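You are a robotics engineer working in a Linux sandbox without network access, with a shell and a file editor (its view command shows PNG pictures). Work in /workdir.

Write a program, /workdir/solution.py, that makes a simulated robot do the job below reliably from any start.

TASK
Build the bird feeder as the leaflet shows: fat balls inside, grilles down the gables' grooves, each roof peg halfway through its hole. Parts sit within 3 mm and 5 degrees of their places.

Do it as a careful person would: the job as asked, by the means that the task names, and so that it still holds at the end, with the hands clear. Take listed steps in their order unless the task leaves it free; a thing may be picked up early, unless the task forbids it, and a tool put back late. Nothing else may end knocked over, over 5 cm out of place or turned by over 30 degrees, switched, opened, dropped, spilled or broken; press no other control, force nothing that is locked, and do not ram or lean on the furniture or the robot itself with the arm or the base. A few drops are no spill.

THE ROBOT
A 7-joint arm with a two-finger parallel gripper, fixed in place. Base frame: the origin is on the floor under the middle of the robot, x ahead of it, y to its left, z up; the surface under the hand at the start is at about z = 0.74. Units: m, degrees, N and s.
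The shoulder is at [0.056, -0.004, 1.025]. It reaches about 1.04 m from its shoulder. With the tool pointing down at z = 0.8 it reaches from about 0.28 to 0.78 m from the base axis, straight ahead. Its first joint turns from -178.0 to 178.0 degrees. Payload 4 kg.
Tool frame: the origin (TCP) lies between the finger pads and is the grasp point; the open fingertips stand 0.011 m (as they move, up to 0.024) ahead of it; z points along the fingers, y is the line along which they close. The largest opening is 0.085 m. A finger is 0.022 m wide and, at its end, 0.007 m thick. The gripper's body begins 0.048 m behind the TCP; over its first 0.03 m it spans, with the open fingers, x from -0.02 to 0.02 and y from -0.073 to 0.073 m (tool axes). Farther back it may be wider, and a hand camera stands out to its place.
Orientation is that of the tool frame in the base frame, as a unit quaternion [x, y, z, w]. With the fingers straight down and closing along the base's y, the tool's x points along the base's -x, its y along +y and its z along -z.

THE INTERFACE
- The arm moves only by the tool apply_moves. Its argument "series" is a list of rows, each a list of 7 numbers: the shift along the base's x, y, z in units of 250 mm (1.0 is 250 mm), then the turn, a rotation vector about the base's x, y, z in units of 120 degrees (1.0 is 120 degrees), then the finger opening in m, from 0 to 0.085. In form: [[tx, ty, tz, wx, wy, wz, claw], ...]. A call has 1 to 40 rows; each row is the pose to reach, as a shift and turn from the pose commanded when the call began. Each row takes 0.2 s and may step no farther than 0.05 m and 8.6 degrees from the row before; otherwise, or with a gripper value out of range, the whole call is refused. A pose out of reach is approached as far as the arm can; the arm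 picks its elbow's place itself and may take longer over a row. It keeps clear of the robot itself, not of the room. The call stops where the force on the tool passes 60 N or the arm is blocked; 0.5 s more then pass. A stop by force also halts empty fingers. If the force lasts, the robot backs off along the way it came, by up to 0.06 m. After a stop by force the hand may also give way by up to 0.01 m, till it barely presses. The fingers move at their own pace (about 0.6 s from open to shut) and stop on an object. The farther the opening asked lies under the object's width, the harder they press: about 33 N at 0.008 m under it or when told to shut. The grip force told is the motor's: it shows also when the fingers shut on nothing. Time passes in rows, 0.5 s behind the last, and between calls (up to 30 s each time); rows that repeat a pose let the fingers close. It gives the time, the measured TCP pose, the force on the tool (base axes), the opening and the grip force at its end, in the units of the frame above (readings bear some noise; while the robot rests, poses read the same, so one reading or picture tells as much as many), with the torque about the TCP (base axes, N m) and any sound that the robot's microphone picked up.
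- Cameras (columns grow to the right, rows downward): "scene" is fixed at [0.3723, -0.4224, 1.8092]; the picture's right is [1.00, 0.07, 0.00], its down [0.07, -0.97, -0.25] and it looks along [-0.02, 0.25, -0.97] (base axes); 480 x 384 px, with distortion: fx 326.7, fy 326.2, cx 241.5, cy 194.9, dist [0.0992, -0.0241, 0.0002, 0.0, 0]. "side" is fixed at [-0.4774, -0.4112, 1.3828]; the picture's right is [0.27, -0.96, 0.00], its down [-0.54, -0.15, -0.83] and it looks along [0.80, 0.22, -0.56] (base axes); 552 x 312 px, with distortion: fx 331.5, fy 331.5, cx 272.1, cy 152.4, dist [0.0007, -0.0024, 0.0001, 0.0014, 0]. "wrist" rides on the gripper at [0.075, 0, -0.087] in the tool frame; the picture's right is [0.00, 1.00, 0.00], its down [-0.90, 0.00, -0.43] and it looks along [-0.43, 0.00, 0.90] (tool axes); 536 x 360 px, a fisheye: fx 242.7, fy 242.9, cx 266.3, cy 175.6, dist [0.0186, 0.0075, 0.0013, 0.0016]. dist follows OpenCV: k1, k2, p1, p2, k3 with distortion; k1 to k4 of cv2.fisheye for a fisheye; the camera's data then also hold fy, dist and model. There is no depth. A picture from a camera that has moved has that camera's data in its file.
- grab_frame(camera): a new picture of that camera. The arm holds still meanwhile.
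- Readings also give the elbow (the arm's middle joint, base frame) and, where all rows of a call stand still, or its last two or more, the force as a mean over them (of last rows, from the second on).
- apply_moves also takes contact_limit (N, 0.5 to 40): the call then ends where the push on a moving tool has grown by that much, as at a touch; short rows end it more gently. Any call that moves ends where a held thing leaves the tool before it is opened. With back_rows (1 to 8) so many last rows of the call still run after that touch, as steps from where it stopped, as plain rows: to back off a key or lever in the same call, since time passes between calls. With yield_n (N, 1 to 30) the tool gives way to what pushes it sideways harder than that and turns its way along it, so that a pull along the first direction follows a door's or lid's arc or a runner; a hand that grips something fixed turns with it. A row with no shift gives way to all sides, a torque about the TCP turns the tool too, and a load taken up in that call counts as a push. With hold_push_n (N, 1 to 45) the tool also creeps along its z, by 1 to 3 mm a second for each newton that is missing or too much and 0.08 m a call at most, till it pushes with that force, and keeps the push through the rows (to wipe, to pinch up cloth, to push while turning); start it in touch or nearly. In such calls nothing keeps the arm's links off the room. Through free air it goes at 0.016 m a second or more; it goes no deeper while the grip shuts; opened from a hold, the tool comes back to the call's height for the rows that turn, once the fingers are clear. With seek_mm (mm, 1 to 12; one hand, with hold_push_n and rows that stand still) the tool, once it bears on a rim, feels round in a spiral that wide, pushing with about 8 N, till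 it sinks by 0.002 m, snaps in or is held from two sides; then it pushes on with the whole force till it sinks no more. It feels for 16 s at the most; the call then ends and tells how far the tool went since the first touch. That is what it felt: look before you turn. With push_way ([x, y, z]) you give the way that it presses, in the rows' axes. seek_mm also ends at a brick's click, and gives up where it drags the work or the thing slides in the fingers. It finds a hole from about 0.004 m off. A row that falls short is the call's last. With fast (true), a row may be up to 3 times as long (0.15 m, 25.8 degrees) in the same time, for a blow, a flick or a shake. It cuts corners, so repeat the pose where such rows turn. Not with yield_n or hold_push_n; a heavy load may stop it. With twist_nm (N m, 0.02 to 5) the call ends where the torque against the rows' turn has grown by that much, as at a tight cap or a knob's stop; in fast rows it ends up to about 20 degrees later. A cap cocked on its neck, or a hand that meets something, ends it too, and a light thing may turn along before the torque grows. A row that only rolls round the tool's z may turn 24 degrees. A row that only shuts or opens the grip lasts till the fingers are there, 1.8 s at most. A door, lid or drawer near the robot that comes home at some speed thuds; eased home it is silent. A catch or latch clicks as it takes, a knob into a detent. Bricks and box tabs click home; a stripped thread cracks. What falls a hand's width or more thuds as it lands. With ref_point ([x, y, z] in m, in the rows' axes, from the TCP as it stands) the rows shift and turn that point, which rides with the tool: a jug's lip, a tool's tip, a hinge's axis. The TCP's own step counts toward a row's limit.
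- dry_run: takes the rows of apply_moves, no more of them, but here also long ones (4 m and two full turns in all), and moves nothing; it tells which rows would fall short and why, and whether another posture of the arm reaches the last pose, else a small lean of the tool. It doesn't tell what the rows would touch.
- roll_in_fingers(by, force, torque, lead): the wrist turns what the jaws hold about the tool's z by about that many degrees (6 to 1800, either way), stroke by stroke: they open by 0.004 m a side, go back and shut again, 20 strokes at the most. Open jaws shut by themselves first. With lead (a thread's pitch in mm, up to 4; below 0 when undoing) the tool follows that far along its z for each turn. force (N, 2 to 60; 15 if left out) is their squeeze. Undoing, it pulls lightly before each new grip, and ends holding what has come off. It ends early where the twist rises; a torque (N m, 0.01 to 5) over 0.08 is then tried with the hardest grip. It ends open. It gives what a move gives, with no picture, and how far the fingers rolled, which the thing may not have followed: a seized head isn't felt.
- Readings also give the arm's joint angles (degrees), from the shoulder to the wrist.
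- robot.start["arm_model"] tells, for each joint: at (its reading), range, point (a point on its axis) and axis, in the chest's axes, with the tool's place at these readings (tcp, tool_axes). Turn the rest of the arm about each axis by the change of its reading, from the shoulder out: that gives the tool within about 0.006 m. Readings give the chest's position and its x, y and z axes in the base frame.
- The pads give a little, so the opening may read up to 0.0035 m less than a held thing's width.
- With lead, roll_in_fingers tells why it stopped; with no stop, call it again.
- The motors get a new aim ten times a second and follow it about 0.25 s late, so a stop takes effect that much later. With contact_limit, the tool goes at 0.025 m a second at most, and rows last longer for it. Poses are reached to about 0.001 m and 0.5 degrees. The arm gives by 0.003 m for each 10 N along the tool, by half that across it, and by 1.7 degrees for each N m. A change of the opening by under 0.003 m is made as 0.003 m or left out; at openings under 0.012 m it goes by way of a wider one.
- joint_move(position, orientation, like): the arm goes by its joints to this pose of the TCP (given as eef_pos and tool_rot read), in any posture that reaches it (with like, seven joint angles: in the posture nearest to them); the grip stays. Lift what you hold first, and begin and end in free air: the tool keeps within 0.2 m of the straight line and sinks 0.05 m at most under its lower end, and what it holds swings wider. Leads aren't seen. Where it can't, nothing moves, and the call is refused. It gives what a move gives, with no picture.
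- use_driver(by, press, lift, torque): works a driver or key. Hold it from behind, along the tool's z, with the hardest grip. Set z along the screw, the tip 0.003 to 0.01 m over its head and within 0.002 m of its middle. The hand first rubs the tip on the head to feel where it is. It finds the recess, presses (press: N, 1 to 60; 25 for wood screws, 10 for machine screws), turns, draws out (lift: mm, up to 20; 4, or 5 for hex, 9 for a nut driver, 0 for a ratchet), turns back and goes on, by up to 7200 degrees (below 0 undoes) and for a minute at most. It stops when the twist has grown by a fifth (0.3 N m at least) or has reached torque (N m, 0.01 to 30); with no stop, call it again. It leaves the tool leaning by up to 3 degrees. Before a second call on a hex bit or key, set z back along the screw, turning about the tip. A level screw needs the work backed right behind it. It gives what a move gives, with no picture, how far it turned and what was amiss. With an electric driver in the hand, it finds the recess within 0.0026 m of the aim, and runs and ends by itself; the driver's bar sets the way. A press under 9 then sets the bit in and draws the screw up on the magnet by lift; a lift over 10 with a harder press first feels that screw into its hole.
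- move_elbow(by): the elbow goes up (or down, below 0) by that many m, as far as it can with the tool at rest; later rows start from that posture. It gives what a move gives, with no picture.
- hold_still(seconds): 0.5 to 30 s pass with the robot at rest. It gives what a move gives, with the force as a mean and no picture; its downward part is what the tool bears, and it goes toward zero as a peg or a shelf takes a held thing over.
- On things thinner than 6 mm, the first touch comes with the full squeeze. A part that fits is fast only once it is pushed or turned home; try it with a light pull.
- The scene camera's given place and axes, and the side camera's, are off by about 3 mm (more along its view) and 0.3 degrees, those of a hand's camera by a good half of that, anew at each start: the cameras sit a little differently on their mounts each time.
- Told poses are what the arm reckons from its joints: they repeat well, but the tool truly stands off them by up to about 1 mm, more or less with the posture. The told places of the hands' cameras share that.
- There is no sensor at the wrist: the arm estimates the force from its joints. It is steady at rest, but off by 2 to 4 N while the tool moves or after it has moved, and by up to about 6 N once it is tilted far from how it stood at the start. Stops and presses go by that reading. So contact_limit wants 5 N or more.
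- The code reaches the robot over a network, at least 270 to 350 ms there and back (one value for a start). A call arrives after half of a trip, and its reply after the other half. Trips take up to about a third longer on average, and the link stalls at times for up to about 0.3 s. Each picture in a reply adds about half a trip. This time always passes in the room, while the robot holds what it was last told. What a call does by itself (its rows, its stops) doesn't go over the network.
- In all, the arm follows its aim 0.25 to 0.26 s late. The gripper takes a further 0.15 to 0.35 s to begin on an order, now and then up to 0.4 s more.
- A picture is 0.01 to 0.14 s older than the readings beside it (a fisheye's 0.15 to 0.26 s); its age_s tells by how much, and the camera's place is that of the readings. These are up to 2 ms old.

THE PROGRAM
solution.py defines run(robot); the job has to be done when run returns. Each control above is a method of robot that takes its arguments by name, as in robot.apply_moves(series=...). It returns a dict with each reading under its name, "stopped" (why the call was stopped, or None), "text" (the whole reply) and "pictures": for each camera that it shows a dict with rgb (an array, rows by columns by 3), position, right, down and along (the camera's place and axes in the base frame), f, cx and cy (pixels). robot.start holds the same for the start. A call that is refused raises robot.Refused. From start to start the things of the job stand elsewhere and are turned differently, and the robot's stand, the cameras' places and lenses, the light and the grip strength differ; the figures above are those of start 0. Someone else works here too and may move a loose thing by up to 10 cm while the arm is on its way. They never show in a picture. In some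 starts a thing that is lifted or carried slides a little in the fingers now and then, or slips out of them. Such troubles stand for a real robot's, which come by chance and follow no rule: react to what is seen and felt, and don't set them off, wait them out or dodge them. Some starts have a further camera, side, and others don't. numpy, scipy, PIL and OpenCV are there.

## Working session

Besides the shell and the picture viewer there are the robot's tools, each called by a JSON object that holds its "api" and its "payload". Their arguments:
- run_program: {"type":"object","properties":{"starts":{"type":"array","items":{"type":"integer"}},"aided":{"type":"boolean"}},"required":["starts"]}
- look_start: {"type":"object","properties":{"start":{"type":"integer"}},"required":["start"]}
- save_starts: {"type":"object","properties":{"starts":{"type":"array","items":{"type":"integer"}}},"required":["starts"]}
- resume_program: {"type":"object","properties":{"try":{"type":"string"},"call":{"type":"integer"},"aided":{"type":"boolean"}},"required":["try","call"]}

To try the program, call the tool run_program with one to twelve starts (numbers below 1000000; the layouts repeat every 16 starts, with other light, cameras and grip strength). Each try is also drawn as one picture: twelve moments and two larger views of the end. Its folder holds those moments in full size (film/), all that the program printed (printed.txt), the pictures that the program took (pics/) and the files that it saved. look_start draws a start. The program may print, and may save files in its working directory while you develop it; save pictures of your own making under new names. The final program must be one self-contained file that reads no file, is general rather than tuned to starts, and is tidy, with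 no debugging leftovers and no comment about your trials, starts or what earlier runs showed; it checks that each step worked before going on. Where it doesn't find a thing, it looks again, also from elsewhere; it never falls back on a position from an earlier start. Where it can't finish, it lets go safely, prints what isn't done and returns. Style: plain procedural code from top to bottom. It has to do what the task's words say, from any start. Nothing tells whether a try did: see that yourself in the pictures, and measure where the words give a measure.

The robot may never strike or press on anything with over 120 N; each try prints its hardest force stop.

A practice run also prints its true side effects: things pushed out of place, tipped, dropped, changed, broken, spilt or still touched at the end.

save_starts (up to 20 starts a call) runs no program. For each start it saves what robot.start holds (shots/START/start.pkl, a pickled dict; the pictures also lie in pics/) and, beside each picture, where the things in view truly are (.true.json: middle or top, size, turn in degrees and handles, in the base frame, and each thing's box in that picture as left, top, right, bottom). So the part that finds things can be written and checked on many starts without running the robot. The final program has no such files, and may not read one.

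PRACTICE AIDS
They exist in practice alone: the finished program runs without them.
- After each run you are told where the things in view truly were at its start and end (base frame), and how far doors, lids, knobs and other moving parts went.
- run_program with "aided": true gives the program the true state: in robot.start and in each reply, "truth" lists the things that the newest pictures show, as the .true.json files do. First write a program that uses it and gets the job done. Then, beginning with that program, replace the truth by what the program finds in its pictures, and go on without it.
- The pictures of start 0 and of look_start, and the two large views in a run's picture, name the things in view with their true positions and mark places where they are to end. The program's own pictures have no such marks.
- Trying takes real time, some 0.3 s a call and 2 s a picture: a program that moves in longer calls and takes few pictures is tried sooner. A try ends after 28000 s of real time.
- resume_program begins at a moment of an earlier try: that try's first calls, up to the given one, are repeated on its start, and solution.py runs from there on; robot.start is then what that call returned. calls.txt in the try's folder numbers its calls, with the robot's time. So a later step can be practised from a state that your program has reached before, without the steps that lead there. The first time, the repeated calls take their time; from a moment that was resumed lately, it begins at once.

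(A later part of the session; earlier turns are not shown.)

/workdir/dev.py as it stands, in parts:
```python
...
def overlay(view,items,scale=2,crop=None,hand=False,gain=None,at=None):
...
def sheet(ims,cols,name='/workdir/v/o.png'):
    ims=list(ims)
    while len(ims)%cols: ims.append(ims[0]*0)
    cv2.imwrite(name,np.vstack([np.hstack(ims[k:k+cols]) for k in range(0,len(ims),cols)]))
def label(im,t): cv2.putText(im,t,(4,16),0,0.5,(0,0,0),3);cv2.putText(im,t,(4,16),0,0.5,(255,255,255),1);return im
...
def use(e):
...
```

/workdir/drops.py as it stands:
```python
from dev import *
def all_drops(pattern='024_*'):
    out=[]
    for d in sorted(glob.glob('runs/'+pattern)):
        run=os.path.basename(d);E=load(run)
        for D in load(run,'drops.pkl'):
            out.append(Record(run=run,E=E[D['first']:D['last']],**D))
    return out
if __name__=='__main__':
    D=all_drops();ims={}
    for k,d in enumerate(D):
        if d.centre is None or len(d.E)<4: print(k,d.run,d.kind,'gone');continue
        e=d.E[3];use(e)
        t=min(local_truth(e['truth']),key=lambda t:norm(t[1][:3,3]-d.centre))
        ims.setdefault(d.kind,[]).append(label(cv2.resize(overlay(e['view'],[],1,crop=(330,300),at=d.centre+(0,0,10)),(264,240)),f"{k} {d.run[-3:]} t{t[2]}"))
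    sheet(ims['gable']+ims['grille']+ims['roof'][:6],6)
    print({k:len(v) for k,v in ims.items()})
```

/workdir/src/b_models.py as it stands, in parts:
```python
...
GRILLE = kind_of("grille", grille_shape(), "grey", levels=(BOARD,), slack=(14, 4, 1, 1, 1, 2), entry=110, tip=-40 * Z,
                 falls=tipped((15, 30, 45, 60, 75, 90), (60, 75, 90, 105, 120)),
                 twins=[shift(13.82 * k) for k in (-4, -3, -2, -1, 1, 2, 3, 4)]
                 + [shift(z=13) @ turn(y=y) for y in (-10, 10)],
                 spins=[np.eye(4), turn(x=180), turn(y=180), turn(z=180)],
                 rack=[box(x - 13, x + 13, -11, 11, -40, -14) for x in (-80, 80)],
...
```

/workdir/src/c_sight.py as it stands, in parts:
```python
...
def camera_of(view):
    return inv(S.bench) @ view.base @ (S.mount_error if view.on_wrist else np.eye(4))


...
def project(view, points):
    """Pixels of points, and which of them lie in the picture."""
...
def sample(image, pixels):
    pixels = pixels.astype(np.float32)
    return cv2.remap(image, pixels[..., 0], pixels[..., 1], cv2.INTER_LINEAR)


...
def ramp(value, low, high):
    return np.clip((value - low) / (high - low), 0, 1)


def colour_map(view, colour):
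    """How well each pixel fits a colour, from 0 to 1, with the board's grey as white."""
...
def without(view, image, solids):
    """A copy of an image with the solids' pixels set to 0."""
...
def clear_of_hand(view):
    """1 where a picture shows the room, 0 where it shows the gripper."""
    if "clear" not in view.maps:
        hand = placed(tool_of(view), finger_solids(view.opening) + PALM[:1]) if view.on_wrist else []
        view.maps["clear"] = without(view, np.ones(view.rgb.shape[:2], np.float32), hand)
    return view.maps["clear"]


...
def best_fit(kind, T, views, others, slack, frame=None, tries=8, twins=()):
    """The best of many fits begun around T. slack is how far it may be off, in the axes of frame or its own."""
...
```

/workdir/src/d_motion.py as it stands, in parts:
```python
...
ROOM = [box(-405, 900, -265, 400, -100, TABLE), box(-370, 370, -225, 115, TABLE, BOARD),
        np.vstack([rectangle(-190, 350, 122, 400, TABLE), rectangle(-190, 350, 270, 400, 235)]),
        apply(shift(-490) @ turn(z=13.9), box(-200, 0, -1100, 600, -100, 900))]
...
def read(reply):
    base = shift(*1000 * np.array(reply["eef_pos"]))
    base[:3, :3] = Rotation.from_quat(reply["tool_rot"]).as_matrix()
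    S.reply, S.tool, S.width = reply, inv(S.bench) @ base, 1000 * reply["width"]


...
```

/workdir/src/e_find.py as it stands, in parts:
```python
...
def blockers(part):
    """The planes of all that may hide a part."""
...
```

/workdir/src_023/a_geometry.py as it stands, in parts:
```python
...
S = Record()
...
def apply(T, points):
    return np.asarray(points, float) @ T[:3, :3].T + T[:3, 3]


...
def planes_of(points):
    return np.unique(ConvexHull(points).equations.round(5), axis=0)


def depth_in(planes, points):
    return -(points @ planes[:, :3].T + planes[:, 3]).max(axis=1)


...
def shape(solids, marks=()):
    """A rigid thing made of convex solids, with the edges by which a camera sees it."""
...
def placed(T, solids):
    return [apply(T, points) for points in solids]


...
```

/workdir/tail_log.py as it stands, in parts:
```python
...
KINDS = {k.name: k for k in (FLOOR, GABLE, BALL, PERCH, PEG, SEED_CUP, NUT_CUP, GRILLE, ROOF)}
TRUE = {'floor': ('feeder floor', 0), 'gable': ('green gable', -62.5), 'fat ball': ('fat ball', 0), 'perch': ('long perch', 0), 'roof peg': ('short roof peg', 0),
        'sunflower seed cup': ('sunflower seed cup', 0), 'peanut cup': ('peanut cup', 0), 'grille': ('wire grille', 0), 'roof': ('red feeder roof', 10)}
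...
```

View /workdir/v/o.png

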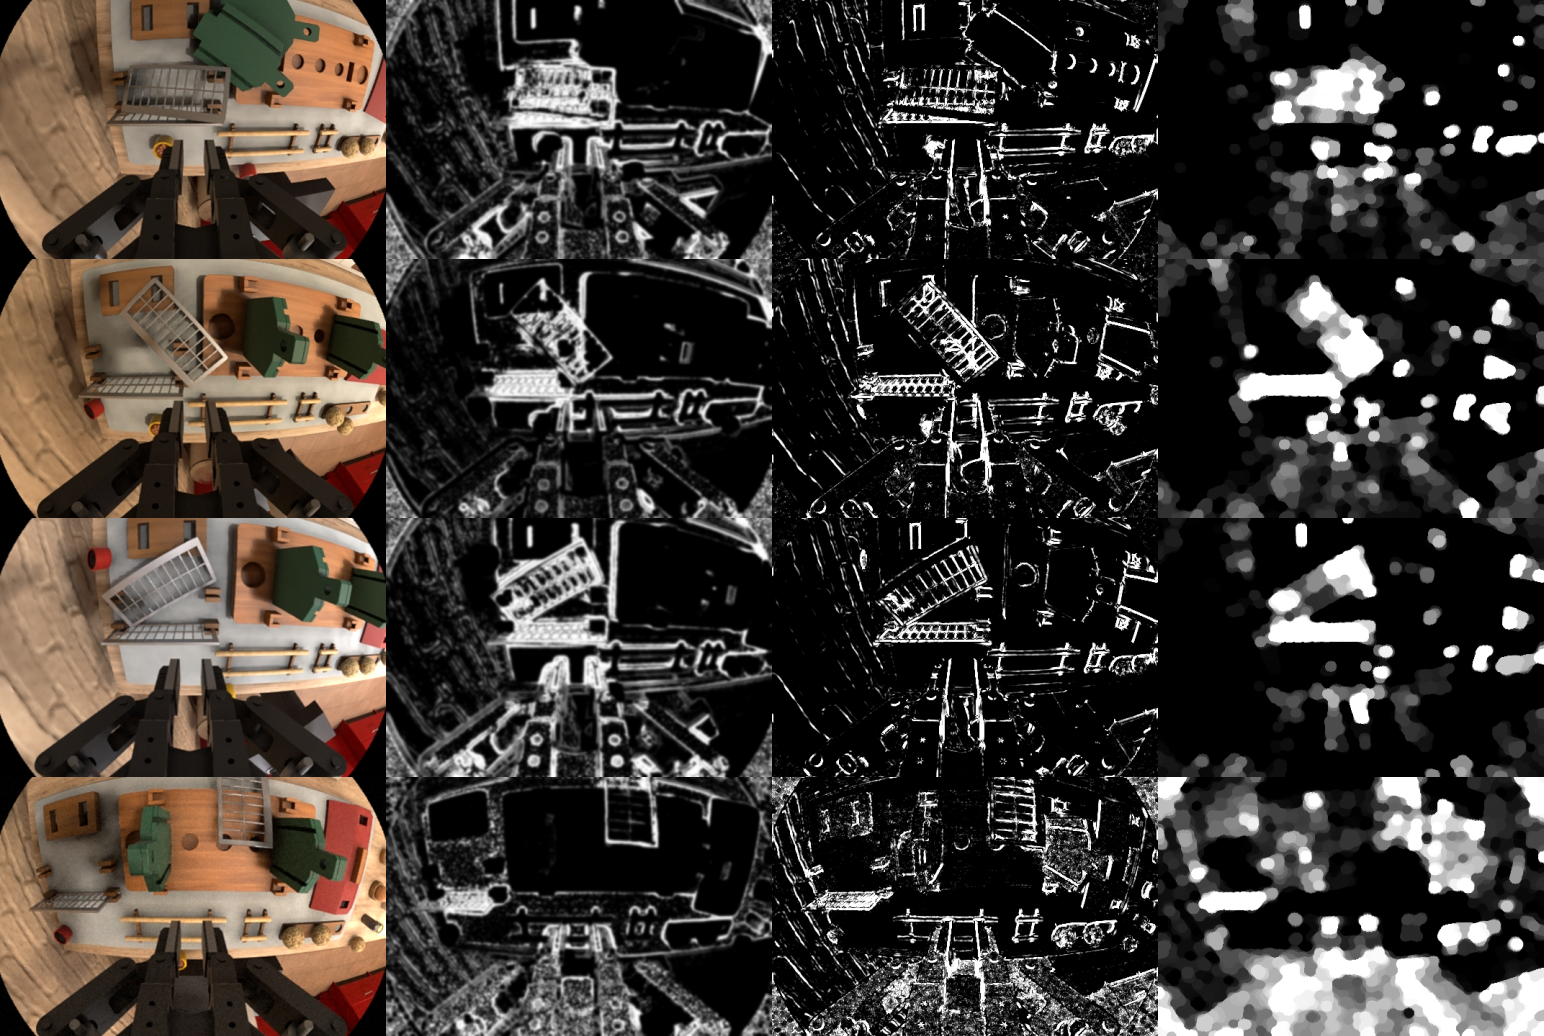

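```bash
cd /workdir && cat > fall_new.py <<'E'
def skin_of(kind, count=120):
    """Points spread evenly over a part's surface, each with its normal."""
    random, skin = np.random.default_rng(0), []
    hulls = [ConvexHull(points) for points in kind.shape.solids]
    corners = np.vstack([hull.points[hull.simplices] for hull in hulls])
    normals = np.vstack([hull.equations[:, :3] for hull in hulls])
    areas = norm(np.cross(corners[:, 1] - corners[:, 0], corners[:, 2] - corners[:, 0]), axis=1).cumsum()
    faces = np.searchsorted(areas, (np.arange(count) + 0.5) / count * areas[-1])
    points = np.einsum("nk,nki->ni", random.dirichlet((1, 1, 1), count), corners[faces])
    outside = np.max([depth_in(planes, points + normals[faces]) for planes in kind.shape.planes], axis=0) < 0
    return np.c_[points, normals[faces]][outside]

def line_field(view, blur):
    tone = cv2.GaussianBlur(np.log(view.rgb + 12), (0, 0), 0.5)
    gx, gy = cv2.Sobel(tone, -1, 1, 0) / 8, cv2.Sobel(tone, -1, 0, 1) / 8
    field = np.dstack([(gy * gy - gx * gx).sum(axis=2), -2 * (gx * gy).sum(axis=2)])
    field /= (gx * gx + gy * gy).sum(axis=2)[..., None] + SAT ** 2
    return cv2.GaussianBlur(field, (0, 0), blur)
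SAT=0.05
BARS = [(x, 0, z, 0, 0, 1, 1) for x in np.arange(-4.5, 5) * 13.82 for z in (-23, -9, 9, 23)]
BARS += [(x, 0, z, 0, 0, 1, 1) for x in (-80, 80) for z in (-27, -9, 9, 27)]
BARS += [(x, 0, z, 1, 0, 0, 1.5) for x in np.linspace(-72, 72, 8) for z in (-36, 36)]
BARS += [(x, 0, z, 0, 0, 1, -1) for x in (-96, 96) for z in (-27, -9, 9, 27)]
BARS = np.array(BARS)

def pixels_of(view, points):
    pixels, inside = project(view, points.reshape(-1, 3))
    return pixels.reshape(*points.shape[:2], 2), inside.reshape(points.shape[:2])

def agreement(kind, skin, poses, views, images):
    R, total = poses[:, :3, :3].transpose(0, 2, 1), 0.0
    points, ways = skin[:, :3] @ R + poses[:, None, :3, 3], skin[:, 3:6] @ R
    for view, image in zip(views, images):
        sight = camera_of(view)[:3, 3] - points
        distance, (pixels, inside) = norm(sight, axis=2), pixels_of(view, points)
        seen = sample(image, pixels)
        if kind is GRILLE:
            u, v = np.moveaxis(pixels_of(view, points + ways)[0] - pixels, 2, 0)
            seen = (seen[..., 0] * (u * u - v * v) + seen[..., 1] * 2 * u * v) / (u * u + v * v + 1e-9) * skin[:, 6]
            weight = ramp(abs((sight * poses[:, None, :3, 1]).sum(axis=2)) / distance, 0, 0.5)
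        else:
            weight = np.maximum(0, (sight * ways).sum(axis=2)) * 300 ** 2 / distance ** 3
        total = total + (weight * inside * seen).mean(axis=1)
    return total / len(views)

def fallen_places(kind, views, known, P=Record(first=12000, keep=60, kids=30, rounds=14, blur=3.5, tau=0.4)):
    random, skin = np.random.default_rng(2), BARS if kind is GRILLE else skin_of(kind)
    images = [line_field(view, P.blur) if kind is GRILLE else colour_map(view, kind.colour) - P.tau for view in views]
    images = [(without(view, image, known).T * clear_of_hand(view).T).T.copy() for view, image in zip(views, images)]
    spots = random.uniform((-430, -280, -30), (kind.reach + 60, 260, 110), (600, 500, 3))
    spots = spots[:, :, :]
    seen = [sample(norm(image, axis=2) if kind is GRILLE else image, pixels) * inside for view, image in zip(views, images) for pixels, inside in [pixels_of(view, spots)]]
    room = [planes_of(points) for points in ROOM]
    spots, seen = spots.reshape(-1, 3), np.sum(seen, axis=0).ravel()
    seen[depth_in(room[2], spots) > -10] = -9
    spots = spots[np.argsort(-seen)[:int(300 + np.ptp(kind.shape.points, axis=0).max() * (12 if kind is GRILLE else 1))]]
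    middle, corners = kind.shape.points.mean(axis=0), kind.shape.points[::1 + len(kind.shape.points) // 30]

    def scored(turns, centres):
        poses = np.tile(np.eye(4), (len(centres), 1, 1))
        poses[:, :3, :3] = turns.as_matrix()
        poses[:, :3, 3] = centres - poses[:, :3, :3] @ middle
        points = (corners @ poses[:, :3, :3].transpose(0, 2, 1) + poses[:, None, :3, 3]).reshape(-1, 3)
        sunk = np.max([depth_in(planes, points) for planes in room], axis=0).reshape(len(poses), -1).max(axis=1)
        return poses, agreement(kind, skin, poses, views, images) - 0.004 * np.maximum(0, sunk - 3)

    turns = Rotation.from_quat(random.normal(size=(P.first, 4)))
    centres = spots[random.integers(len(spots), size=P.first)] + random.normal(size=(P.first, 3)) * 12
    poses, scores = scored(turns, centres)
    best = np.argsort(-scores)[:P.keep]
    for step in np.geomspace(1, 0.1, P.rounds):
        parents = np.repeat(best, P.kids)
        changes = step * random.normal(size=(len(parents), 6)) * (np.arange(len(parents)) % P.kids > 0)[:, None]
        changes *= random.uniform(size=changes.shape) < 0.6
        turns, centres = turns[parents] * Rotation.from_rotvec(0.35 * changes[:, 3:]), centres[parents] + 16 * changes[:, :3]
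        poses, scores = scored(turns, centres)
        best = np.arange(P.keep) * P.kids + scores.reshape(-1, P.kids).argmax(axis=1)
    places = []
    for k in best[np.argsort(-scores[best])]:
        points = apply(poses[k], corners)
        if scores[k] > 0 and all(norm(points[:, None] - apply(T, corners), axis=2).min(axis=1).max() > 14 for _, T in places):
            places.append((scores[k], poses[k]))
    return places[:5]
E
cat > t_fall2.py <<'E'
from drops import *
exec(open('fall_new.py').read())
def note(*a): pass
D=[(k,d) for k,d in enumerate(all_drops()) if d.kind in sys.argv[1].split(',') and d.centre is not None and len(d.E)>=3]
ims=[]
for k,d in D:
    use(d.E[2]);kind=KINDS[d.kind];views=[e['view'] for e in d.E[:3]];part=S.parts[d.index]
    others=[o for o in S.parts if o.pose is not None]
    alike=[pts for o in others if o.kind.colour==kind.colour for pts in placed(o.pose,o.kind.hulls)]
    t=time.time();pl=fallen_places(kind,views,alike);t=time.time()-t
    err=lambda T:norm(apply(T,-TRUE[kind.name][1]*Z)-d.centre)
    out=[]
    for s,T in pl:
        pose,sup=best_fit(kind,T,views,blockers(part),(6,6,6,7,7,7),tries=6,twins=kind.twins)
        out.append(f"{s:.3f} e{err(T):.0f}>{err(pose):.0f} s{sup:.2f}|")
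    print(k,d.kind,f'{t:.1f}s',*out,flush=True)
    if pl: ims.append(label(cv2.resize(overlay(views[1],[(kind,pl[0][1])],1,crop=(264,240),at=d.centre),(264,240)),str(k)))
sheet(ims,6,'v/'+sys.argv[1][:3]+'.png')
E
(python t_fall2.py grille,perch > /tmp/a.txt 2>&1 & python t_fall2.py gable > /tmp/b.txt 2>&1; wait); cat /tmp/a.txt /tmp/b.txt
```

```text
2 perch 8.7s 0.185 e8>2 s0.77| 0.178 e6>2 s0.77| 0.174 e25>2 s0.78| 0.172 e19>9 s0.60| 0.169 e37>33 s0.58|
4 grille 7.5s 0.226 e155>161 s0.23| 0.222 e197>178 s0.29| 0.216 e244>260 s0.26| 0.209 e155>151 s0.27| 0.198 e122>155 s0.29|
7 perch 8.7s 0.160 e17>1 s0.69| 0.156 e25>2 s0.69| 0.156 e5>2 s0.69| 0.152 e24>2 s0.69| 0.150 e29>21 s0.60|
11 grille 6.1s 0.248 e206>211 s0.30| 0.243 e171>183 s0.36| 0.243 e170>159 s0.31| 0.242 e207>177 s0.31| 0.239 e167>189 s0.34|
12 perch 5.8s 0.169 e8>4 s0.79| 0.167 e10>4 s0.79| 0.165 e13>3 s0.79| 0.155 e25>4 s0.78| 0.154 e17>3 s0.79|
17 grille 6.7s 0.296 e244>238 s0.25| 0.282 e238>238 s0.34| 0.279 e244>236 s0.31| 0.258 e198>187 s0.21| 0.257 e198>198 s0.29|
18 grille 4.8s 0.206 e88>70 s0.37| 0.201 e139>145 s0.24| 0.199 e131>108 s0.30| 0.198 e147>119 s0.26| 0.197 e138>119 s0.28|
21 perch 7.7s 0.097 e36>3 s0.70| 0.089 e48>30 s0.60| 0.087 e38>2 s0.65| 0.079 e61>49 s0.55| 0.078 e45>3 s0.70|
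24 perch 5.9s 0.252 e7>2 s0.84| 0.247 e14>2 s0.84| 0.245 e8>2 s0.84| 0.235 e30>24 s0.70| 0.235 e21>2 s0.84|
28 perch 3.5s 0.238 e8>3 s0.81| 0.237 e8>3 s0.81| 0.235 e5>3 s0.81| 0.232 e11>3 s0.81| 0.230 e15>24 s0.71|
32 perch 4.2s 0.188 e11>4 s0.67| 0.184 e13>4 s0.67| 0.180 e11>4 s0.67| 0.175 e27>4 s0.68| 0.169 e4>4 s0.68|
34 grille 7.7s 0.282 e43>8 s0.48| 0.274 e57>1 s0.71| 0.264 e84>53 s0.31| 0.250 e72>1 s0.71| 0.230 e247>243 s0.26|
35 grille 1.8s 0.273 e44>48 s0.58| 0.270 e52>105 s0.42| 0.266 e40>82 s0.39| 0.259 e41>18 s0.35| 0.252 e41>1 s0.65|
38 perch 1.9s 0.184 e12>4 s0.69| 0.182 e9>4 s0.69| 0.181 e11>4 s0.69| 0.180 e13>3 s0.69| 0.176 e10>4 s0.69|
42 perch 2.0s 0.221 e13>3 s0.74| 0.219 e12>3 s0.74| 0.219 e15>2 s0.74| 0.205 e5>3 s0.73| 0.204 e24>3 s0.74|
44 grille 1.9s 0.277 e33>1 s0.64| 0.215 e268>257 s0.35| 0.214 e294>296 s0.27| 0.210 e258>272 s0.25| 0.210 e294>293 s0.20|
45 grille 1.9s 0.250 e157>151 s0.35| 0.233 e129>125 s0.30| 0.231 e122>128 s0.29| 0.229 e188>199 s0.22| 0.224 e147>164 s0.32|
50 perch 2.3s 0.148 e14>4 s0.77| 0.147 e5>3 s0.77| 0.137 e14>3 s0.76| 0.133 e31>34 s0.60| 0.127 e17>3 s0.76|
0 gable 7.3s 0.161 e4>1 s0.49| 0.151 e8>7 s0.25| 0.146 e13>7 s0.23| 0.145 e6>1 s0.56| 0.143 e2>1 s0.56|
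1 gable 7.8s 0.145 e135>140 s0.20| 0.144 e131>130 s0.20| 0.143 e6>2 s0.47| 0.143 e126>135 s0.18| 0.141 e137>137 s0.56|
9 gable 5.1s 0.317 e34>1 s0.45| 0.309 e23>1 s0.53| 0.300 e42>1 s0.45| 0.295 e25>1 s0.54| 0.294 e30>34 s0.17|
10 gable 6.4s 0.434 e86>70 s0.12| 0.430 e78>76 s0.13| 0.426 e86>74 s0.13| 0.424 e89>71 s0.13| 0.422 e74>46 s0.15|
14 gable 8.8s 0.164 e7>1 s0.62| 0.158 e25>14 s0.25| 0.156 e1>1 s0.62| 0.152 e27>21 s0.26| 0.151 e6>1 s0.68|
15 gable 6.7s 0.206 e168>171 s0.25| 0.203 e169>172 s0.25| 0.201 e154>157 s0.16| 0.200 e161>158 s0.54| 0.200 e170>173 s0.27|
22 gable 5.7s 0.226 e33>7 s0.22| 0.222 e35>1 s0.45| 0.222 e45>18 s0.19| 0.215 e29>25 s0.19| 0.214 e35>30 s0.18|
23 gable 6.7s 0.159 e5>1 s0.51| 0.154 e17>2 s0.31| 0.151 e3>1 s0.53| 0.137 e14>6 s0.19| 0.135 e24>15 s0.20|
26 gable 4.3s 0.116 e5>1 s0.52| 0.116 e19>8 s0.29| 0.108 e16>8 s0.25| 0.108 e7>6 s0.30| 0.106 e4>1 s0.47|
27 gable 6.7s 0.236 e68>67 s0.14| 0.232 e70>69 s0.16| 0.222 e68>63 s0.12| 0.217 e66>61 s0.16| 0.198 e35>42 s0.14|
30 gable 4.9s 0.159 e5>1 s0.50| 0.148 e8>2 s0.35| 0.147 e6>1 s0.49| 0.145 e4>1 s0.56| 0.145 e15>3 s0.22|
31 gable 5.8s 0.129 e147>143 s0.53| 0.129 e138>143 s0.53| 0.128 e143>143 s0.53| 0.127 e143>153 s0.15| 0.127 e136>148 s0.18|
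40 gable 3.3s 0.109 e1>1 s0.51| 0.107 e7>1 s0.57| 0.106 e7>1 s0.57| 0.106 e4>1 s0.51| 0.102 e9>1 s0.57|
41 gable 4.6s 0.181 e87>93 s0.10| 0.179 e62>63 s0.12| 0.167 e61>63 s0.12| 0.159 e87>88 s0.13| 0.158 e94>97 s0.13|
49 gable 2.3s 0.221 e78>78 s0.09| 0.199 e62>62 s0.11| 0.198 e71>70 s0.19| 0.195 e81>78 s0.18| 0.190 e52>58 s0.16|
```

```bash
cd /workdir && ls && wc -l src/*.py && cat build.py && cat fall_new.py
```

```text
build.py
cam.py
dev.py
drops.py
fall_new.py
final_err.py
fitdev.py
grille_set.pkl
grille_set2.pkl
lg.sh
m1.py
m2.py
m3.py
m4.py
m5.py
mkresume.py
moves.py
moves2.py
pics
runs
shots
slides.py
solution.py
src
src_023
start0
sub.py
summ.py
t1.py
t10.py
t2.py
t3.py
t4.py
t5.py
t6.py
t7.py
t8.py
t9.py
t_bench.py
t_col.py
t_cups.py
t_fall.py
t_fall2.py
t_fit.py
t_fit2.py
t_g.py
t_g3.py
t_g4.py
t_g5.py
t_grille.py
t_grille2.py
t_gset.py
t_mesh.py
t_peg.py
t_rack.py
t_search.py
t_sup.py
t_survey.py
t_zoom.py
tail_data.py
tail_dropdata.py
tail_exp1.py
tail_exp2.py
tail_log.py
tail_resume.py
tr.py
v
vs.py
x1.py
x2.py
x3.py
x4.py
x5.py
xlib.py
  144 src/a_geometry.py
  179 src/b_models.py
  361 src/c_sight.py
  166 src/d_motion.py
  170 src/e_find.py
  386 src/f_handle.py
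  135 src/g_run.py
 1541 total
import sys,glob
s=''.join(open(f).read() for f in sorted(glob.glob('/workdir/src/*.py')))
for t in sys.argv[1:]: s+=open(f'/workdir/tail_{t}.py').read()
open('/workdir/solution.py','w').write(s); compile(s,'s','exec'); print(len(s.splitlines()),'lines')
def skin_of(kind, count=120):
    """Points spread evenly over a part's surface, each with its normal."""
    random, skin = np.random.default_rng(0), []
    hulls = [ConvexHull(points) for points in kind.shape.solids]
    corners = np.vstack([hull.points[hull.simplices] for hull in hulls])
    normals = np.vstack([hull.equations[:, :3] for hull in hulls])
    areas = norm(np.cross(corners[:, 1] - corners[:, 0], corners[:, 2] - corners[:, 0]), axis=1).cumsum()
    faces = np.searchsorted(areas, (np.arange(count) + 0.5) / count * areas[-1])
    points = np.einsum("nk,nki->ni", random.dirichlet((1, 1, 1), count), corners[faces])
    outside = np.max([depth_in(planes, points + normals[faces]) for planes in kind.shape.planes], axis=0) < 0
    return np.c_[points, normals[faces]][outside]

def line_field(view, blur):
    tone = cv2.GaussianBlur(np.log(view.rgb + 12), (0, 0), 0.5)
    gx, gy = cv2.Sobel(tone, -1, 1, 0) / 8, cv2.Sobel(tone, -1, 0, 1) / 8
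    field = np.dstack([(gy * gy - gx * gx).sum(axis=2), -2 * (gx * gy).sum(axis=2)])
    field /= (gx * gx + gy * gy).sum(axis=2)[..., None] + SAT ** 2
    return cv2.GaussianBlur(field, (0, 0), blur)
SAT=0.05
BARS = [(x, 0, z, 0, 0, 1, 1) for x in np.arange(-4.5, 5) * 13.82 for z in (-23, -9, 9, 23)]
BARS += [(x, 0, z, 0, 0, 1, 1) for x in (-80, 80) for z in (-27, -9, 9, 27)]
BARS += [(x, 0, z, 1, 0, 0, 1.5) for x in np.linspace(-72, 72, 8) for z in (-36, 36)]
BARS += [(x, 0, z, 0, 0, 1, -1) for x in (-96, 96) for z in (-27, -9, 9, 27)]
BARS = np.array(BARS)

def pixels_of(view, points):
    pixels, inside = project(view, points.reshape(-1, 3))
    return pixels.reshape(*points.shape[:2], 2), inside.reshape(points.shape[:2])

def agreement(kind, skin, poses, views, images):
    R, total = poses[:, :3, :3].transpose(0, 2, 1), 0.0
    points, ways = skin[:, :3] @ R + poses[:, None, :3, 3], skin[:, 3:6] @ R
    for view, image in zip(views, images):
        sight = camera_of(view)[:3, 3] - points
        distance, (pixels, inside) = norm(sight, axis=2), pixels_of(view, points)
        seen = sample(image, pixels)
        if kind is GRILLE:
            u, v = np.moveaxis(pixels_of(view, points + ways)[0] - pixels, 2, 0)
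            seen = (seen[..., 0] * (u * u - v * v) + seen[..., 1] * 2 * u * v) / (u * u + v * v + 1e-9) * skin[:, 6]
            weight = ramp(abs((sight * poses[:, None, :3, 1]).sum(axis=2)) / distance, 0, 0.5)
        else:
            weight = np.maximum(0, (sight * ways).sum(axis=2)) * 300 ** 2 / distance ** 3
        total = total + (weight * inside * seen).mean(axis=1)
    return total / len(views)

def fallen_places(kind, views, known, P=Record(first=12000, keep=60, kids=30, rounds=14, blur=3.5, tau=0.4)):
    random, skin = np.random.default_rng(2), BARS if kind is GRILLE else skin_of(kind)
    images = [line_field(view, P.blur) if kind is GRILLE else colour_map(view, kind.colour) - P.tau for view in views]
    images = [(without(view, image, known).T * clear_of_hand(view).T).T.copy() for view, image in zip(views, images)]
    spots = random.uniform((-430, -280, -30), (kind.reach + 60, 260, 110), (600, 500, 3))
    spots = spots[:, :, :]
    seen = [sample(norm(image, axis=2) if kind is GRILLE else image, pixels) * inside for view, image in zip(views, images) for pixels, inside in [pixels_of(view, spots)]]
    room = [planes_of(points) for points in ROOM]
    spots, seen = spots.reshape(-1, 3), np.sum(seen, axis=0).ravel()
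    seen[depth_in(room[2], spots) > -10] = -9
    spots = spots[np.argsort(-seen)[:int(300 + np.ptp(kind.shape.points, axis=0).max() * (12 if kind is GRILLE else 1))]]
    middle, corners = kind.shape.points.mean(axis=0), kind.shape.points[::1 + len(kind.shape.points) // 30]

    def scored(turns, centres):
        poses = np.tile(np.eye(4), (len(centres), 1, 1))
        poses[:, :3, :3] = turns.as_matrix()
        poses[:, :3, 3] = centres - poses[:, :3, :3] @ middle
        points = (corners @ poses[:, :3, :3].transpose(0, 2, 1) + poses[:, None, :3, 3]).reshape(-1, 3)
        sunk = np.max([depth_in(planes, points) for planes in room], axis=0).reshape(len(poses), -1).max(axis=1)
        return poses, agreement(kind, skin, poses, views, images) - 0.004 * np.maximum(0, sunk - 3)

    turns = Rotation.from_quat(random.normal(size=(P.first, 4)))
    centres = spots[random.integers(len(spots), size=P.first)] + random.normal(size=(P.first, 3)) * 12
    poses, scores = scored(turns, centres)
    best = np.argsort(-scores)[:P.keep]
    for step in np.geomspace(1, 0.1, P.rounds):
        parents = np.repeat(best, P.kids)
        changes = step * random.normal(size=(len(parents), 6)) * (np.arange(len(parents)) % P.kids > 0)[:, None]
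        changes *= random.uniform(size=changes.shape) < 0.6
        turns, centres = turns[parents] * Rotation.from_rotvec(0.35 * changes[:, 3:]), centres[parents] + 16 * changes[:, :3]
        poses, scores = scored(turns, centres)
        best = np.arange(P.keep) * P.kids + scores.reshape(-1, P.kids).argmax(axis=1)
    places = []
    for k in best[np.argsort(-scores[best])]:
        points = apply(poses[k], corners)
        if scores[k] > 0 and all(norm(points[:, None] - apply(T, corners), axis=2).min(axis=1).max() > 14 for _, T in places):
            places.append((scores[k], poses[k]))
    return places[:5]
```

```bash
cd /workdir && cat src/a_geometry.py src/b_models.py
```

```text
"""Builds the bird feeder in the leaflet's order, guided by the wrist camera.

Lengths are in mm, angles in degrees, poses are 4 x 4 matrices. Work is done in the bench frame:
its origin is the middle of the feeder floor's top, x runs along the floor and y toward the leaflet.
"""
from itertools import islice, product
from types import SimpleNamespace as Record

import cv2
import numpy as np
from numpy.linalg import inv, norm
from scipy.spatial import ConvexHull
from scipy.spatial.transform import Rotation

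X, Y, Z = np.eye(3)
TABLE, BOARD = -36.0, -24.0
S = Record()


# ---------------------------------------------------------------- poses and solids

def shift(x=0.0, y=0.0, z=0.0):
    T = np.eye(4)
    T[:3, 3] = x, y, z
    return T


def turn(x=0.0, y=0.0, z=0.0):
    T = np.eye(4)
    T[:3, :3] = cv2.Rodrigues(np.radians([x, y, z]))[0]
    return T


def apply(T, points):
    return np.asarray(points, float) @ T[:3, :3].T + T[:3, 3]


def turn_between(A, B):
    return Rotation.from_matrix(B[:3, :3] @ A[:3, :3].T).as_rotvec(degrees=True)


def nudge(T, step):
    """T shifted by step[:3] and turned about its own origin by the rotation vector step[3:]."""
    moved = turn(*step[3:]) @ T
    moved[:3, 3] = T[:3, 3] + step[:3]
    return moved


def difference(A, B):
    return np.r_[B[:3, 3] - A[:3, 3], turn_between(A, B)]


def bearing(vector):
    return np.degrees(np.arctan2(vector[1], vector[0]))


def wrap(angle):
    return (angle + 180) % 360 - 180


def box(x0, x1, y0, y1, z0, z1):
    return np.array(list(product((x0, x1), (y0, y1), (z0, z1))), float)


def ring(centre, radius, u=X, v=Y, count=24):
    a = np.arange(count)[:, None] * 2 * np.pi / count
    return np.array(centre, float) + radius * (np.cos(a) * u + np.sin(a) * v)


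def sphere(radius, count):
    k = np.arange(count) + 0.5
    z, a = 1 - 2 * k / count, 2.39996 * k
    return radius * np.c_[np.sqrt(1 - z * z) * np.cos(a), np.sqrt(1 - z * z) * np.sin(a), z]


def planes_of(points):
    return np.unique(ConvexHull(points).equations.round(5), axis=0)


def depth_in(planes, points):
    return -(points @ planes[:, :3].T + planes[:, 3]).max(axis=1)


def line(a, b, side, other):
    """Samples along an edge: place, direction and the normals of the two faces that meet there."""
    a, b = np.array(a, float), np.array(b, float)
    length = norm(b - a)
    count = int(max(1, round(0.8 * length ** 0.7)))
    share = (np.arange(count)[:, None] + 1) / (count + 1)
    return np.c_[a + share * (b - a), np.tile(np.r_[(b - a) / length, side, other], (count, 1))]


def mark(corners, normal):
    """The rim of a hole or pocket in a flat face."""
    return np.vstack([line(a, b, normal, normal) for a, b in zip(corners, np.roll(corners, 1, axis=0))])


def rectangle(x0, x1, y0, y1, z):
    return np.array([(x0, y0, z), (x1, y0, z), (x1, y1, z), (x0, y1, z)], float)


def shape(solids, marks=()):
    """A rigid thing made of convex solids, with the edges by which a camera sees it."""
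    planes = [planes_of(points) for points in solids]
    edges = list(marks)
    for k, points in enumerate(solids):
        hull = ConvexHull(points)
        normals = hull.equations[:, :3]
        for face, corner in product(range(len(normals)), range(3)):
            other = hull.neighbors[face, corner]
            if other > face and normals[face] @ normals[other] < 0.9999:
                samples = line(*points[np.delete(hull.simplices[face], corner)], normals[face], normals[other])
                for inside in planes[:k] + planes[k + 1:]:
                    samples = samples[depth_in(inside, samples[:, :3]) < -0.2]
                edges.append(samples)
    points = np.vstack(solids)
    return Record(solids=solids, planes=planes, edges=np.vstack(edges), points=points)


def placed(T, solids):
    return [apply(T, points) for points in solids]


DIRECTIONS = np.vstack([sphere(1, 120), np.eye(3), -np.eye(3)])


def obstacle_set(solids):
    ways = np.vstack([DIRECTIONS] + [planes_of(points)[:, :3] for points in solids if len(points) < 20])
    ways = -np.unique(ways.round(3), axis=0)
    points, starts = np.vstack(solids), np.cumsum([0] + [len(points) for points in solids[:-1]])
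    return Record(points=points, starts=starts, ways=ways, near=np.minimum.reduceat(points @ ways.T, starts))


def clearance(T, solids, obstacles):
    """A lower bound of the distance between solids carried at T and a set of obstacles."""
    points, starts = apply(T, np.vstack(solids)), np.cumsum([0] + [len(points) for points in solids[:-1]])
    axes = T[:3, :3].T
    own = np.vstack([axes, np.cross(axes[:, None], np.eye(3)).reshape(9, 3)])
    own = own[norm(own, axis=1) > 0.05]
    own = np.vstack([own, -own]) / np.tile(norm(own, axis=1), 2)[:, None]
    near = np.hstack([obstacles.near, np.minimum.reduceat(obstacles.points @ own.T, obstacles.starts)])
    far = np.maximum.reduceat(points @ np.vstack([obstacles.ways, own]).T, starts)
    return (near[:, None] - far).max(axis=2).min()


# ---------------------------------------------------------------- the kit and the gripper

def floor_shape():
    solids, marks = [box(-160, 160, -80, 80, -24, 0)], []
    for sx, sy in product((-1, 1), (-1, 1)):
        solids.append(box(86 * sx, 106.6 * sx, 55 * sy, 77 * sy, 0, 24))
    for x in (-88, 88):
        marks.append(mark(rectangle(x - 8.5, x + 8.5, -20.5, 20.5, 0), Z))
    for x, radius in ((-132, 21), (-52, 13), (0, 13), (52, 13), (132, 21)):
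        marks.append(mark(ring((x, 0, 0), radius, count=16), Z))
    return shape(solids, marks)


def gable_shape():
    """Origin between the shoulders, grooves toward +x."""
    body = np.vstack([box(-7.9, 7.9, -44.7, 44.7, 0, 91.9), rectangle(-7.9, 7.9, -12, 12, 109.4)])
    crown = np.vstack([box(-7.9, 7.9, -11.7, 11.7, 109.4, 140), rectangle(-7.9, 7.9, -9.7, 9.7, 142)])
    marks = [mark(ring((8 * s, 0, 125), 5.4, Y, Z, 12), s * X) for s in (-1, 1)]
    marks += [line((8, y, 0), (8, y, 96), X, X) for y in (-34, -28, 28, 34)]
    return shape([body, crown, box(-7.9, 7.9, -19.8, 19.8, -17, 0)], marks)


def grille_shape():
    frame = np.array([(-76, 2, -32), (76, 2, -32), (76, 2, 32), (-76, 2, 32)], float)
    marks = [mark(frame, Y), mark(frame * (1, -1, 1), -Y)]
    for x, side, face in product(np.arange(-4.5, 5) * 13.82, (-1.2, 1.2), (-Y, Y)):
        marks.append(line((x + side, 0, -32), (x + side, 0, 32), face, face)[1::3])
    return shape([box(-84, 84, -2, 2, -40, 40)], marks)


def rod_shape(length):
    return shape([np.vstack([ring((x, 0, 0), 5, Y, Z) for x in (-length / 2, length / 2)])])


def cup_shape():
    return shape([np.vstack([ring((0, 0, z), 20) for z in (-15, 15)])], [mark(ring((0, 0, 15), 17, count=16), Z)])


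def roof_shape():
    """Origin in the middle of the ridge's top."""
    shell = np.vstack([rectangle(-112, 112, -21.4, 21.4, 0), box(-112, 112, -72, 72, -38, -30.3)])
    windows = [mark(rectangle(x - 9, x + 9, -13, 13, 0), Z) for x in (-88, 88)]
    return shape([shell, box(-34.5, 34.5, -8.5, 8.5, 0, 17.7)], windows)


def fingertip(opening):
    """How far the fingertips stand ahead of the TCP."""
    return np.sqrt(57.15 ** 2 - (opening / 2 - 5.2) ** 2) - 32.7


def finger_solids(opening):
    half, tip = opening / 2, fingertip(opening)
    knuckle = 63 + 10 * opening / 85
    links = np.vstack([box(-18, 18, half + 3, half + 20, tip - 50, tip - 40),
                       box(-18, 18, 22, knuckle, -97, -55 + opening / 4)])
    finger = [box(-11, 11, half, half + 7, tip - 38, tip), box(-11, 11, half, half + 13.5, tip - 45, tip - 7), links]
    return finger + [points * (1, -1, 1) for points in finger]


PALM = [box(-19, 19, -42, 42, -107, -50), box(-52, -30, -17, 17, -126, -87),
        np.vstack([ring((0, 0, z), 39, count=12) for z in (-107, -240)]),
        np.vstack([ring((0, 0, z), radius, count=12) for z, radius in ((-240, 50), (-280, 64), (-340, 64), (-375, 35))])]
CAMERA = [np.array([(x, y, z) for x, z in ((77, -115), (99, -105), (88, -82), (64, -93)) for y in (-14, 14)], float),
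          np.array([(x, y, z) for x, z in ((30, -115), (30, -131), (77, -115), (70, -100)) for y in (-14, 14)], float),
          box(35, 80, -46, 46, -174, -144)]


def hand_solids(opening):
    return finger_solids(opening) + PALM + CAMERA


def facing(heading, lean=0.0, roll=0.0):
    """Fingers down, the camera looking toward heading; lean swings the fingers that way, roll to the side."""
    return turn(z=heading) @ turn(x=roll, y=-lean) @ turn(y=180)


def grasp(point, width, depth, lean, cost=0.0, heading=180, side=np.eye(4)):
    """A tool pose in a part's frame, with the fingertips so deep beyond a point."""
    tool = shift(*point) @ side @ facing(heading, lean) @ shift(z=depth - fingertip(width))
    return Record(tool=tool, width=width, cost=cost)


def corner_depth(depth, lean):
    """How deep the fingertips may go at a lean so that their lower corners go no deeper than a depth."""
    return (depth - 11 * abs(np.sin(np.radians(lean)))) / np.cos(np.radians(lean))


def tipped(tilts, sides=(0,), yaws=(0,)):
    return [turn(z=yaw) @ turn(y=tilt) @ turn(z=side) for yaw, tilt, side in product(yaws, tilts, sides)]


def kind_of(name, form, colour, **more):
    """What is known of a kind of part.

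    Finding: rests, period and levels are how it may lie, and falls how it may lie after a fall; slack is how far a
    first guess may be off; twins are poses that look nearly the same.
    Handling: spins are turns that leave it the same; entry is how far before its seat it first meets its neighbours;
    rack is what holds it on the board. To be taken anew it is moved by one of its grasps or regrasps, and set down
    in_rack or on a free spot in one of its stands."""
    kind = Record(name=name, shape=form, colour=colour, hulls=form.solids, rests=[np.eye(4)], falls=[], period=180,
                  levels=(TABLE, BOARD, 0), twins=[], filling=None, round_about="", spins=[np.eye(4), turn(z=180)],
                  reach=420, rack=[], squeeze=9, gape=16, tip=np.zeros(3), lead_in=None, short=0,
                  regrasps=[], in_rack=[np.eye(4)], stands=[np.eye(4)],
                  sides=((180, 15), (300, 5)), play=(1, 0.7, 1, 0.25, 1.2, 0.3), sliding=(4, 0.5, 4, 0.4, 6, 0.4))
    vars(kind).update(more)
    kind.hull_planes = [planes_of(points) for points in kind.hulls]
    return kind


def rod_kind(name, length, rail, depths, **more):
    hull = np.vstack([ring((x, 0, 0), 5.2, Y, Z, 8) for x in (-length / 2, length / 2)])
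    rolls = product((0, 180), (0, -4, 4, -8, 8, -12, 12, -17, 17, -24, 24, -34, 34))
    return kind_of(name, rod_shape(length), "pale", hulls=[hull], round_about="x", levels=(TABLE, BOARD, -14, 0),
                   falls=tipped((6, 12, 20, 30, 45)), slack=(4, 2, 2, 0, 1, 3),
                   spins=[turn(x=x) @ turn(z=z) for z, x in rolls],
                   rack=[box(x - 3, x + 3, -15, 15, -15, -2) for x in (-rail, rail)],
                   grasps=[grasp((0, 0, 0), 10, depth, lean, 8 * k) for k, depth in enumerate(depths)
                           for lean in (0, -12, 12, -22, 22)],
                   regrasps=[grasp((x * length, 0, 0), 10, depths[-1], 0, 60 * abs(x)) for x in (-0.4, -0.2, 0.2, 0.4)],
                   **more)


def cup_kind(name, colour, filling):
    hull = np.vstack([ring((0, 0, z), 20.4, count=12) for z in (-15, 15)])
    return kind_of(name, cup_shape(), colour, hulls=[hull], filling=filling, round_about="z", period=1,
                   rests=tipped((0, 35, 90)), slack=(4, 4, 3, 15, 15, 0),
                   twins=[turn(x=180)] + [turn(*a * way) for a in (45, 95) for way in ring((0, 0, 0), 1, count=6)],
                   spins=[turn(z=z) for z in range(0, 360, 12)], entry=5, short=5, play=(0.1, 0.3, 0.1, 0.1, 0.1, 0.1),
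                   grasps=[grasp((0, 0, z), 40, 10, lean, z) for z in (5, 9) for lean in (0, -25, -38, -52, -60, 25, 40, 56)],
                   regrasps=[grasp((0, 0, 0), 40, 8, lean, 10) for lean in (-135, -112, -90, 90, 112, 135)],
                   stands=[np.eye(4)] + tipped((90,), yaws=(270, 225, 315)))


FLOOR = kind_of("floor", floor_shape(), "orange", levels=(BOARD,), slack=(6, 6, 1, 0.1, 0.1, 2))
GABLE = kind_of("gable", gable_shape(), "green", levels=(BOARD,), slack=(6, 8, 2, 1, 1, 6), spins=[np.eye(4)],
                falls=tipped((25, 50, 70, 90, 110), range(0, 180, 30)), stands=tipped((90,), (0, 180), (0, 180, 270)),
                rack=[box(-30, 30, -36, 36, -18, 0)], entry=17, tip=-17 * Z, sides=((180, 15), (360, 0)),
                grasps=[grasp((0, 0, 128), 24, 13, lean, 0, heading) for heading in (0, 180)
                        for lean in (0, -15, 15, 24, 32, 40)]
                + [grasp((0, 0, 121), 24, corner_depth(6.5, 90 - abs(lean)), lean, 20, heading) for heading in (0, 180)
                   for lean in (-90, -75, -58, -46, -34, 34, 46, 58, 75, 90)]
                + [grasp((0, 28 * side, 82), 16, 12, -side * way * lean, 25, 90 * way)
                   for side, way, lean in product((-1, 1), (-1, 1), (20, 34, 46, 58))])
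BALL = kind_of("fat ball", shape([sphere(24.7, 150)]), "pale", hulls=[sphere(25.6, 40)], round_about="xyz",
               period=1, levels=(TABLE, BOARD, -19, 0), slack=(3, 3, 3, 0, 0, 0), reach=560, squeeze=5, entry=38,
               play=(0.2, 0.5, 0.2, 0, 0, 0), sliding=(4, 0.5, 4, 0, 0, 0),
               spins=[turn(z=z) @ turn(x=x, y=y)
                      for z, x, y in product(range(0, 360, 15), (0, -12, 12, -24, 24), (0, -12, 12, -24, 24, -36, 36))],
               grasps=[grasp((0, 0, 0), 49, 10, 0)])
PERCH = rod_kind("perch", 200, 70, (7, 3.5), entry=12,
                 lead_in=Record(corner=(100, 0, -5), tilt=3, margin=2.0, push=0.9, depth=7, wiggle=0))
PEG = rod_kind("roof peg", 56, 18, (4.5, 3.2), entry=15, short=21, tip=28 * X, sides=((200, 15), (290, 5)),
               play=(0.7, 0.5, 0.15, 0.1, 0.2, 0.3), sliding=(3, 0.5, 0.15, 0.1, 0.2, 0.3))
SEED_CUP = cup_kind("sunflower seed cup", "red", "dark")
NUT_CUP = cup_kind("peanut cup", "yellow", "nutty")
GRILLE = kind_of("grille", grille_shape(), "grey", levels=(BOARD,), slack=(14, 4, 1, 1, 1, 2), entry=110, tip=-40 * Z,
                 falls=tipped((15, 30, 45, 60, 75, 90), (60, 75, 90, 105, 120)),
                 twins=[shift(13.82 * k) for k in (-4, -3, -2, -1, 1, 2, 3, 4)]
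                 + [shift(z=13) @ turn(y=y) for y in (-10, 10)],
                 spins=[np.eye(4), turn(x=180), turn(y=180), turn(z=180)],
                 rack=[box(x - 13, x + 13, -11, 11, -40, -14) for x in (-80, 80)],
                 in_rack=[np.eye(4), shift(0, 16.8, -13.7) @ turn(x=64)], stands=[],
                 sides=((180, 15), (270, 25)), play=(0, 0.7, 0, 0.25, 0, 0.3), sliding=None,
                 lead_in=Record(corner=(-84, 0, -40), tilt=8, margin=7.5, push=1.5, depth=20, wiggle=1.6),
                 grasps=[grasp((28, 0, 36), 4, 22, lean) for lean in (0, 10)],
                 regrasps=[grasp((x, 0, 36), 4, 10, lean, 10) for x in (-25, 0, 25) for lean in (0, -25, 25)]
                 + [grasp((x, 0, 0), 80, corner_depth(2.5, lean), lean, 20 + abs(x) + abs(lean), side=turn(x=90))
                    for x in (-20, 0, 20) for lean in (0, -18, 18, -32, 32)])
ROOF = kind_of("roof", roof_shape(), "red", levels=(BOARD,), slack=(8, 8, 2, 2, 2, 5), entry=33,
               falls=tipped((12, 25, 45), range(0, 180, 45)),
               grasps=[grasp((0, 0, 9), 17, 7 - abs(lean) / 5, lean) for lean in (0, -12, 12)])

LEAFLET = [(GABLE, shift(-88)), (GABLE, shift(88) @ turn(z=180)),
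           (BALL, shift(0, 0, 21)), (BALL, shift(-52, 0, 21)), (BALL, shift(52, 0, 21)),
           (PERCH, shift(0, 66, 17)), (PERCH, shift(0, -66, 17)),
           (SEED_CUP, shift(-132, 0, 5)), (NUT_CUP, shift(132, 0, 5)),
           (GRILLE, shift(0, 31, 40)), (GRILLE, shift(0, -31, 40)),
           (ROOF, shift(0, 0, 118)), (PEG, shift(-88, 0, 125)), (PEG, shift(88, 0, 125) @ turn(z=180))]
```

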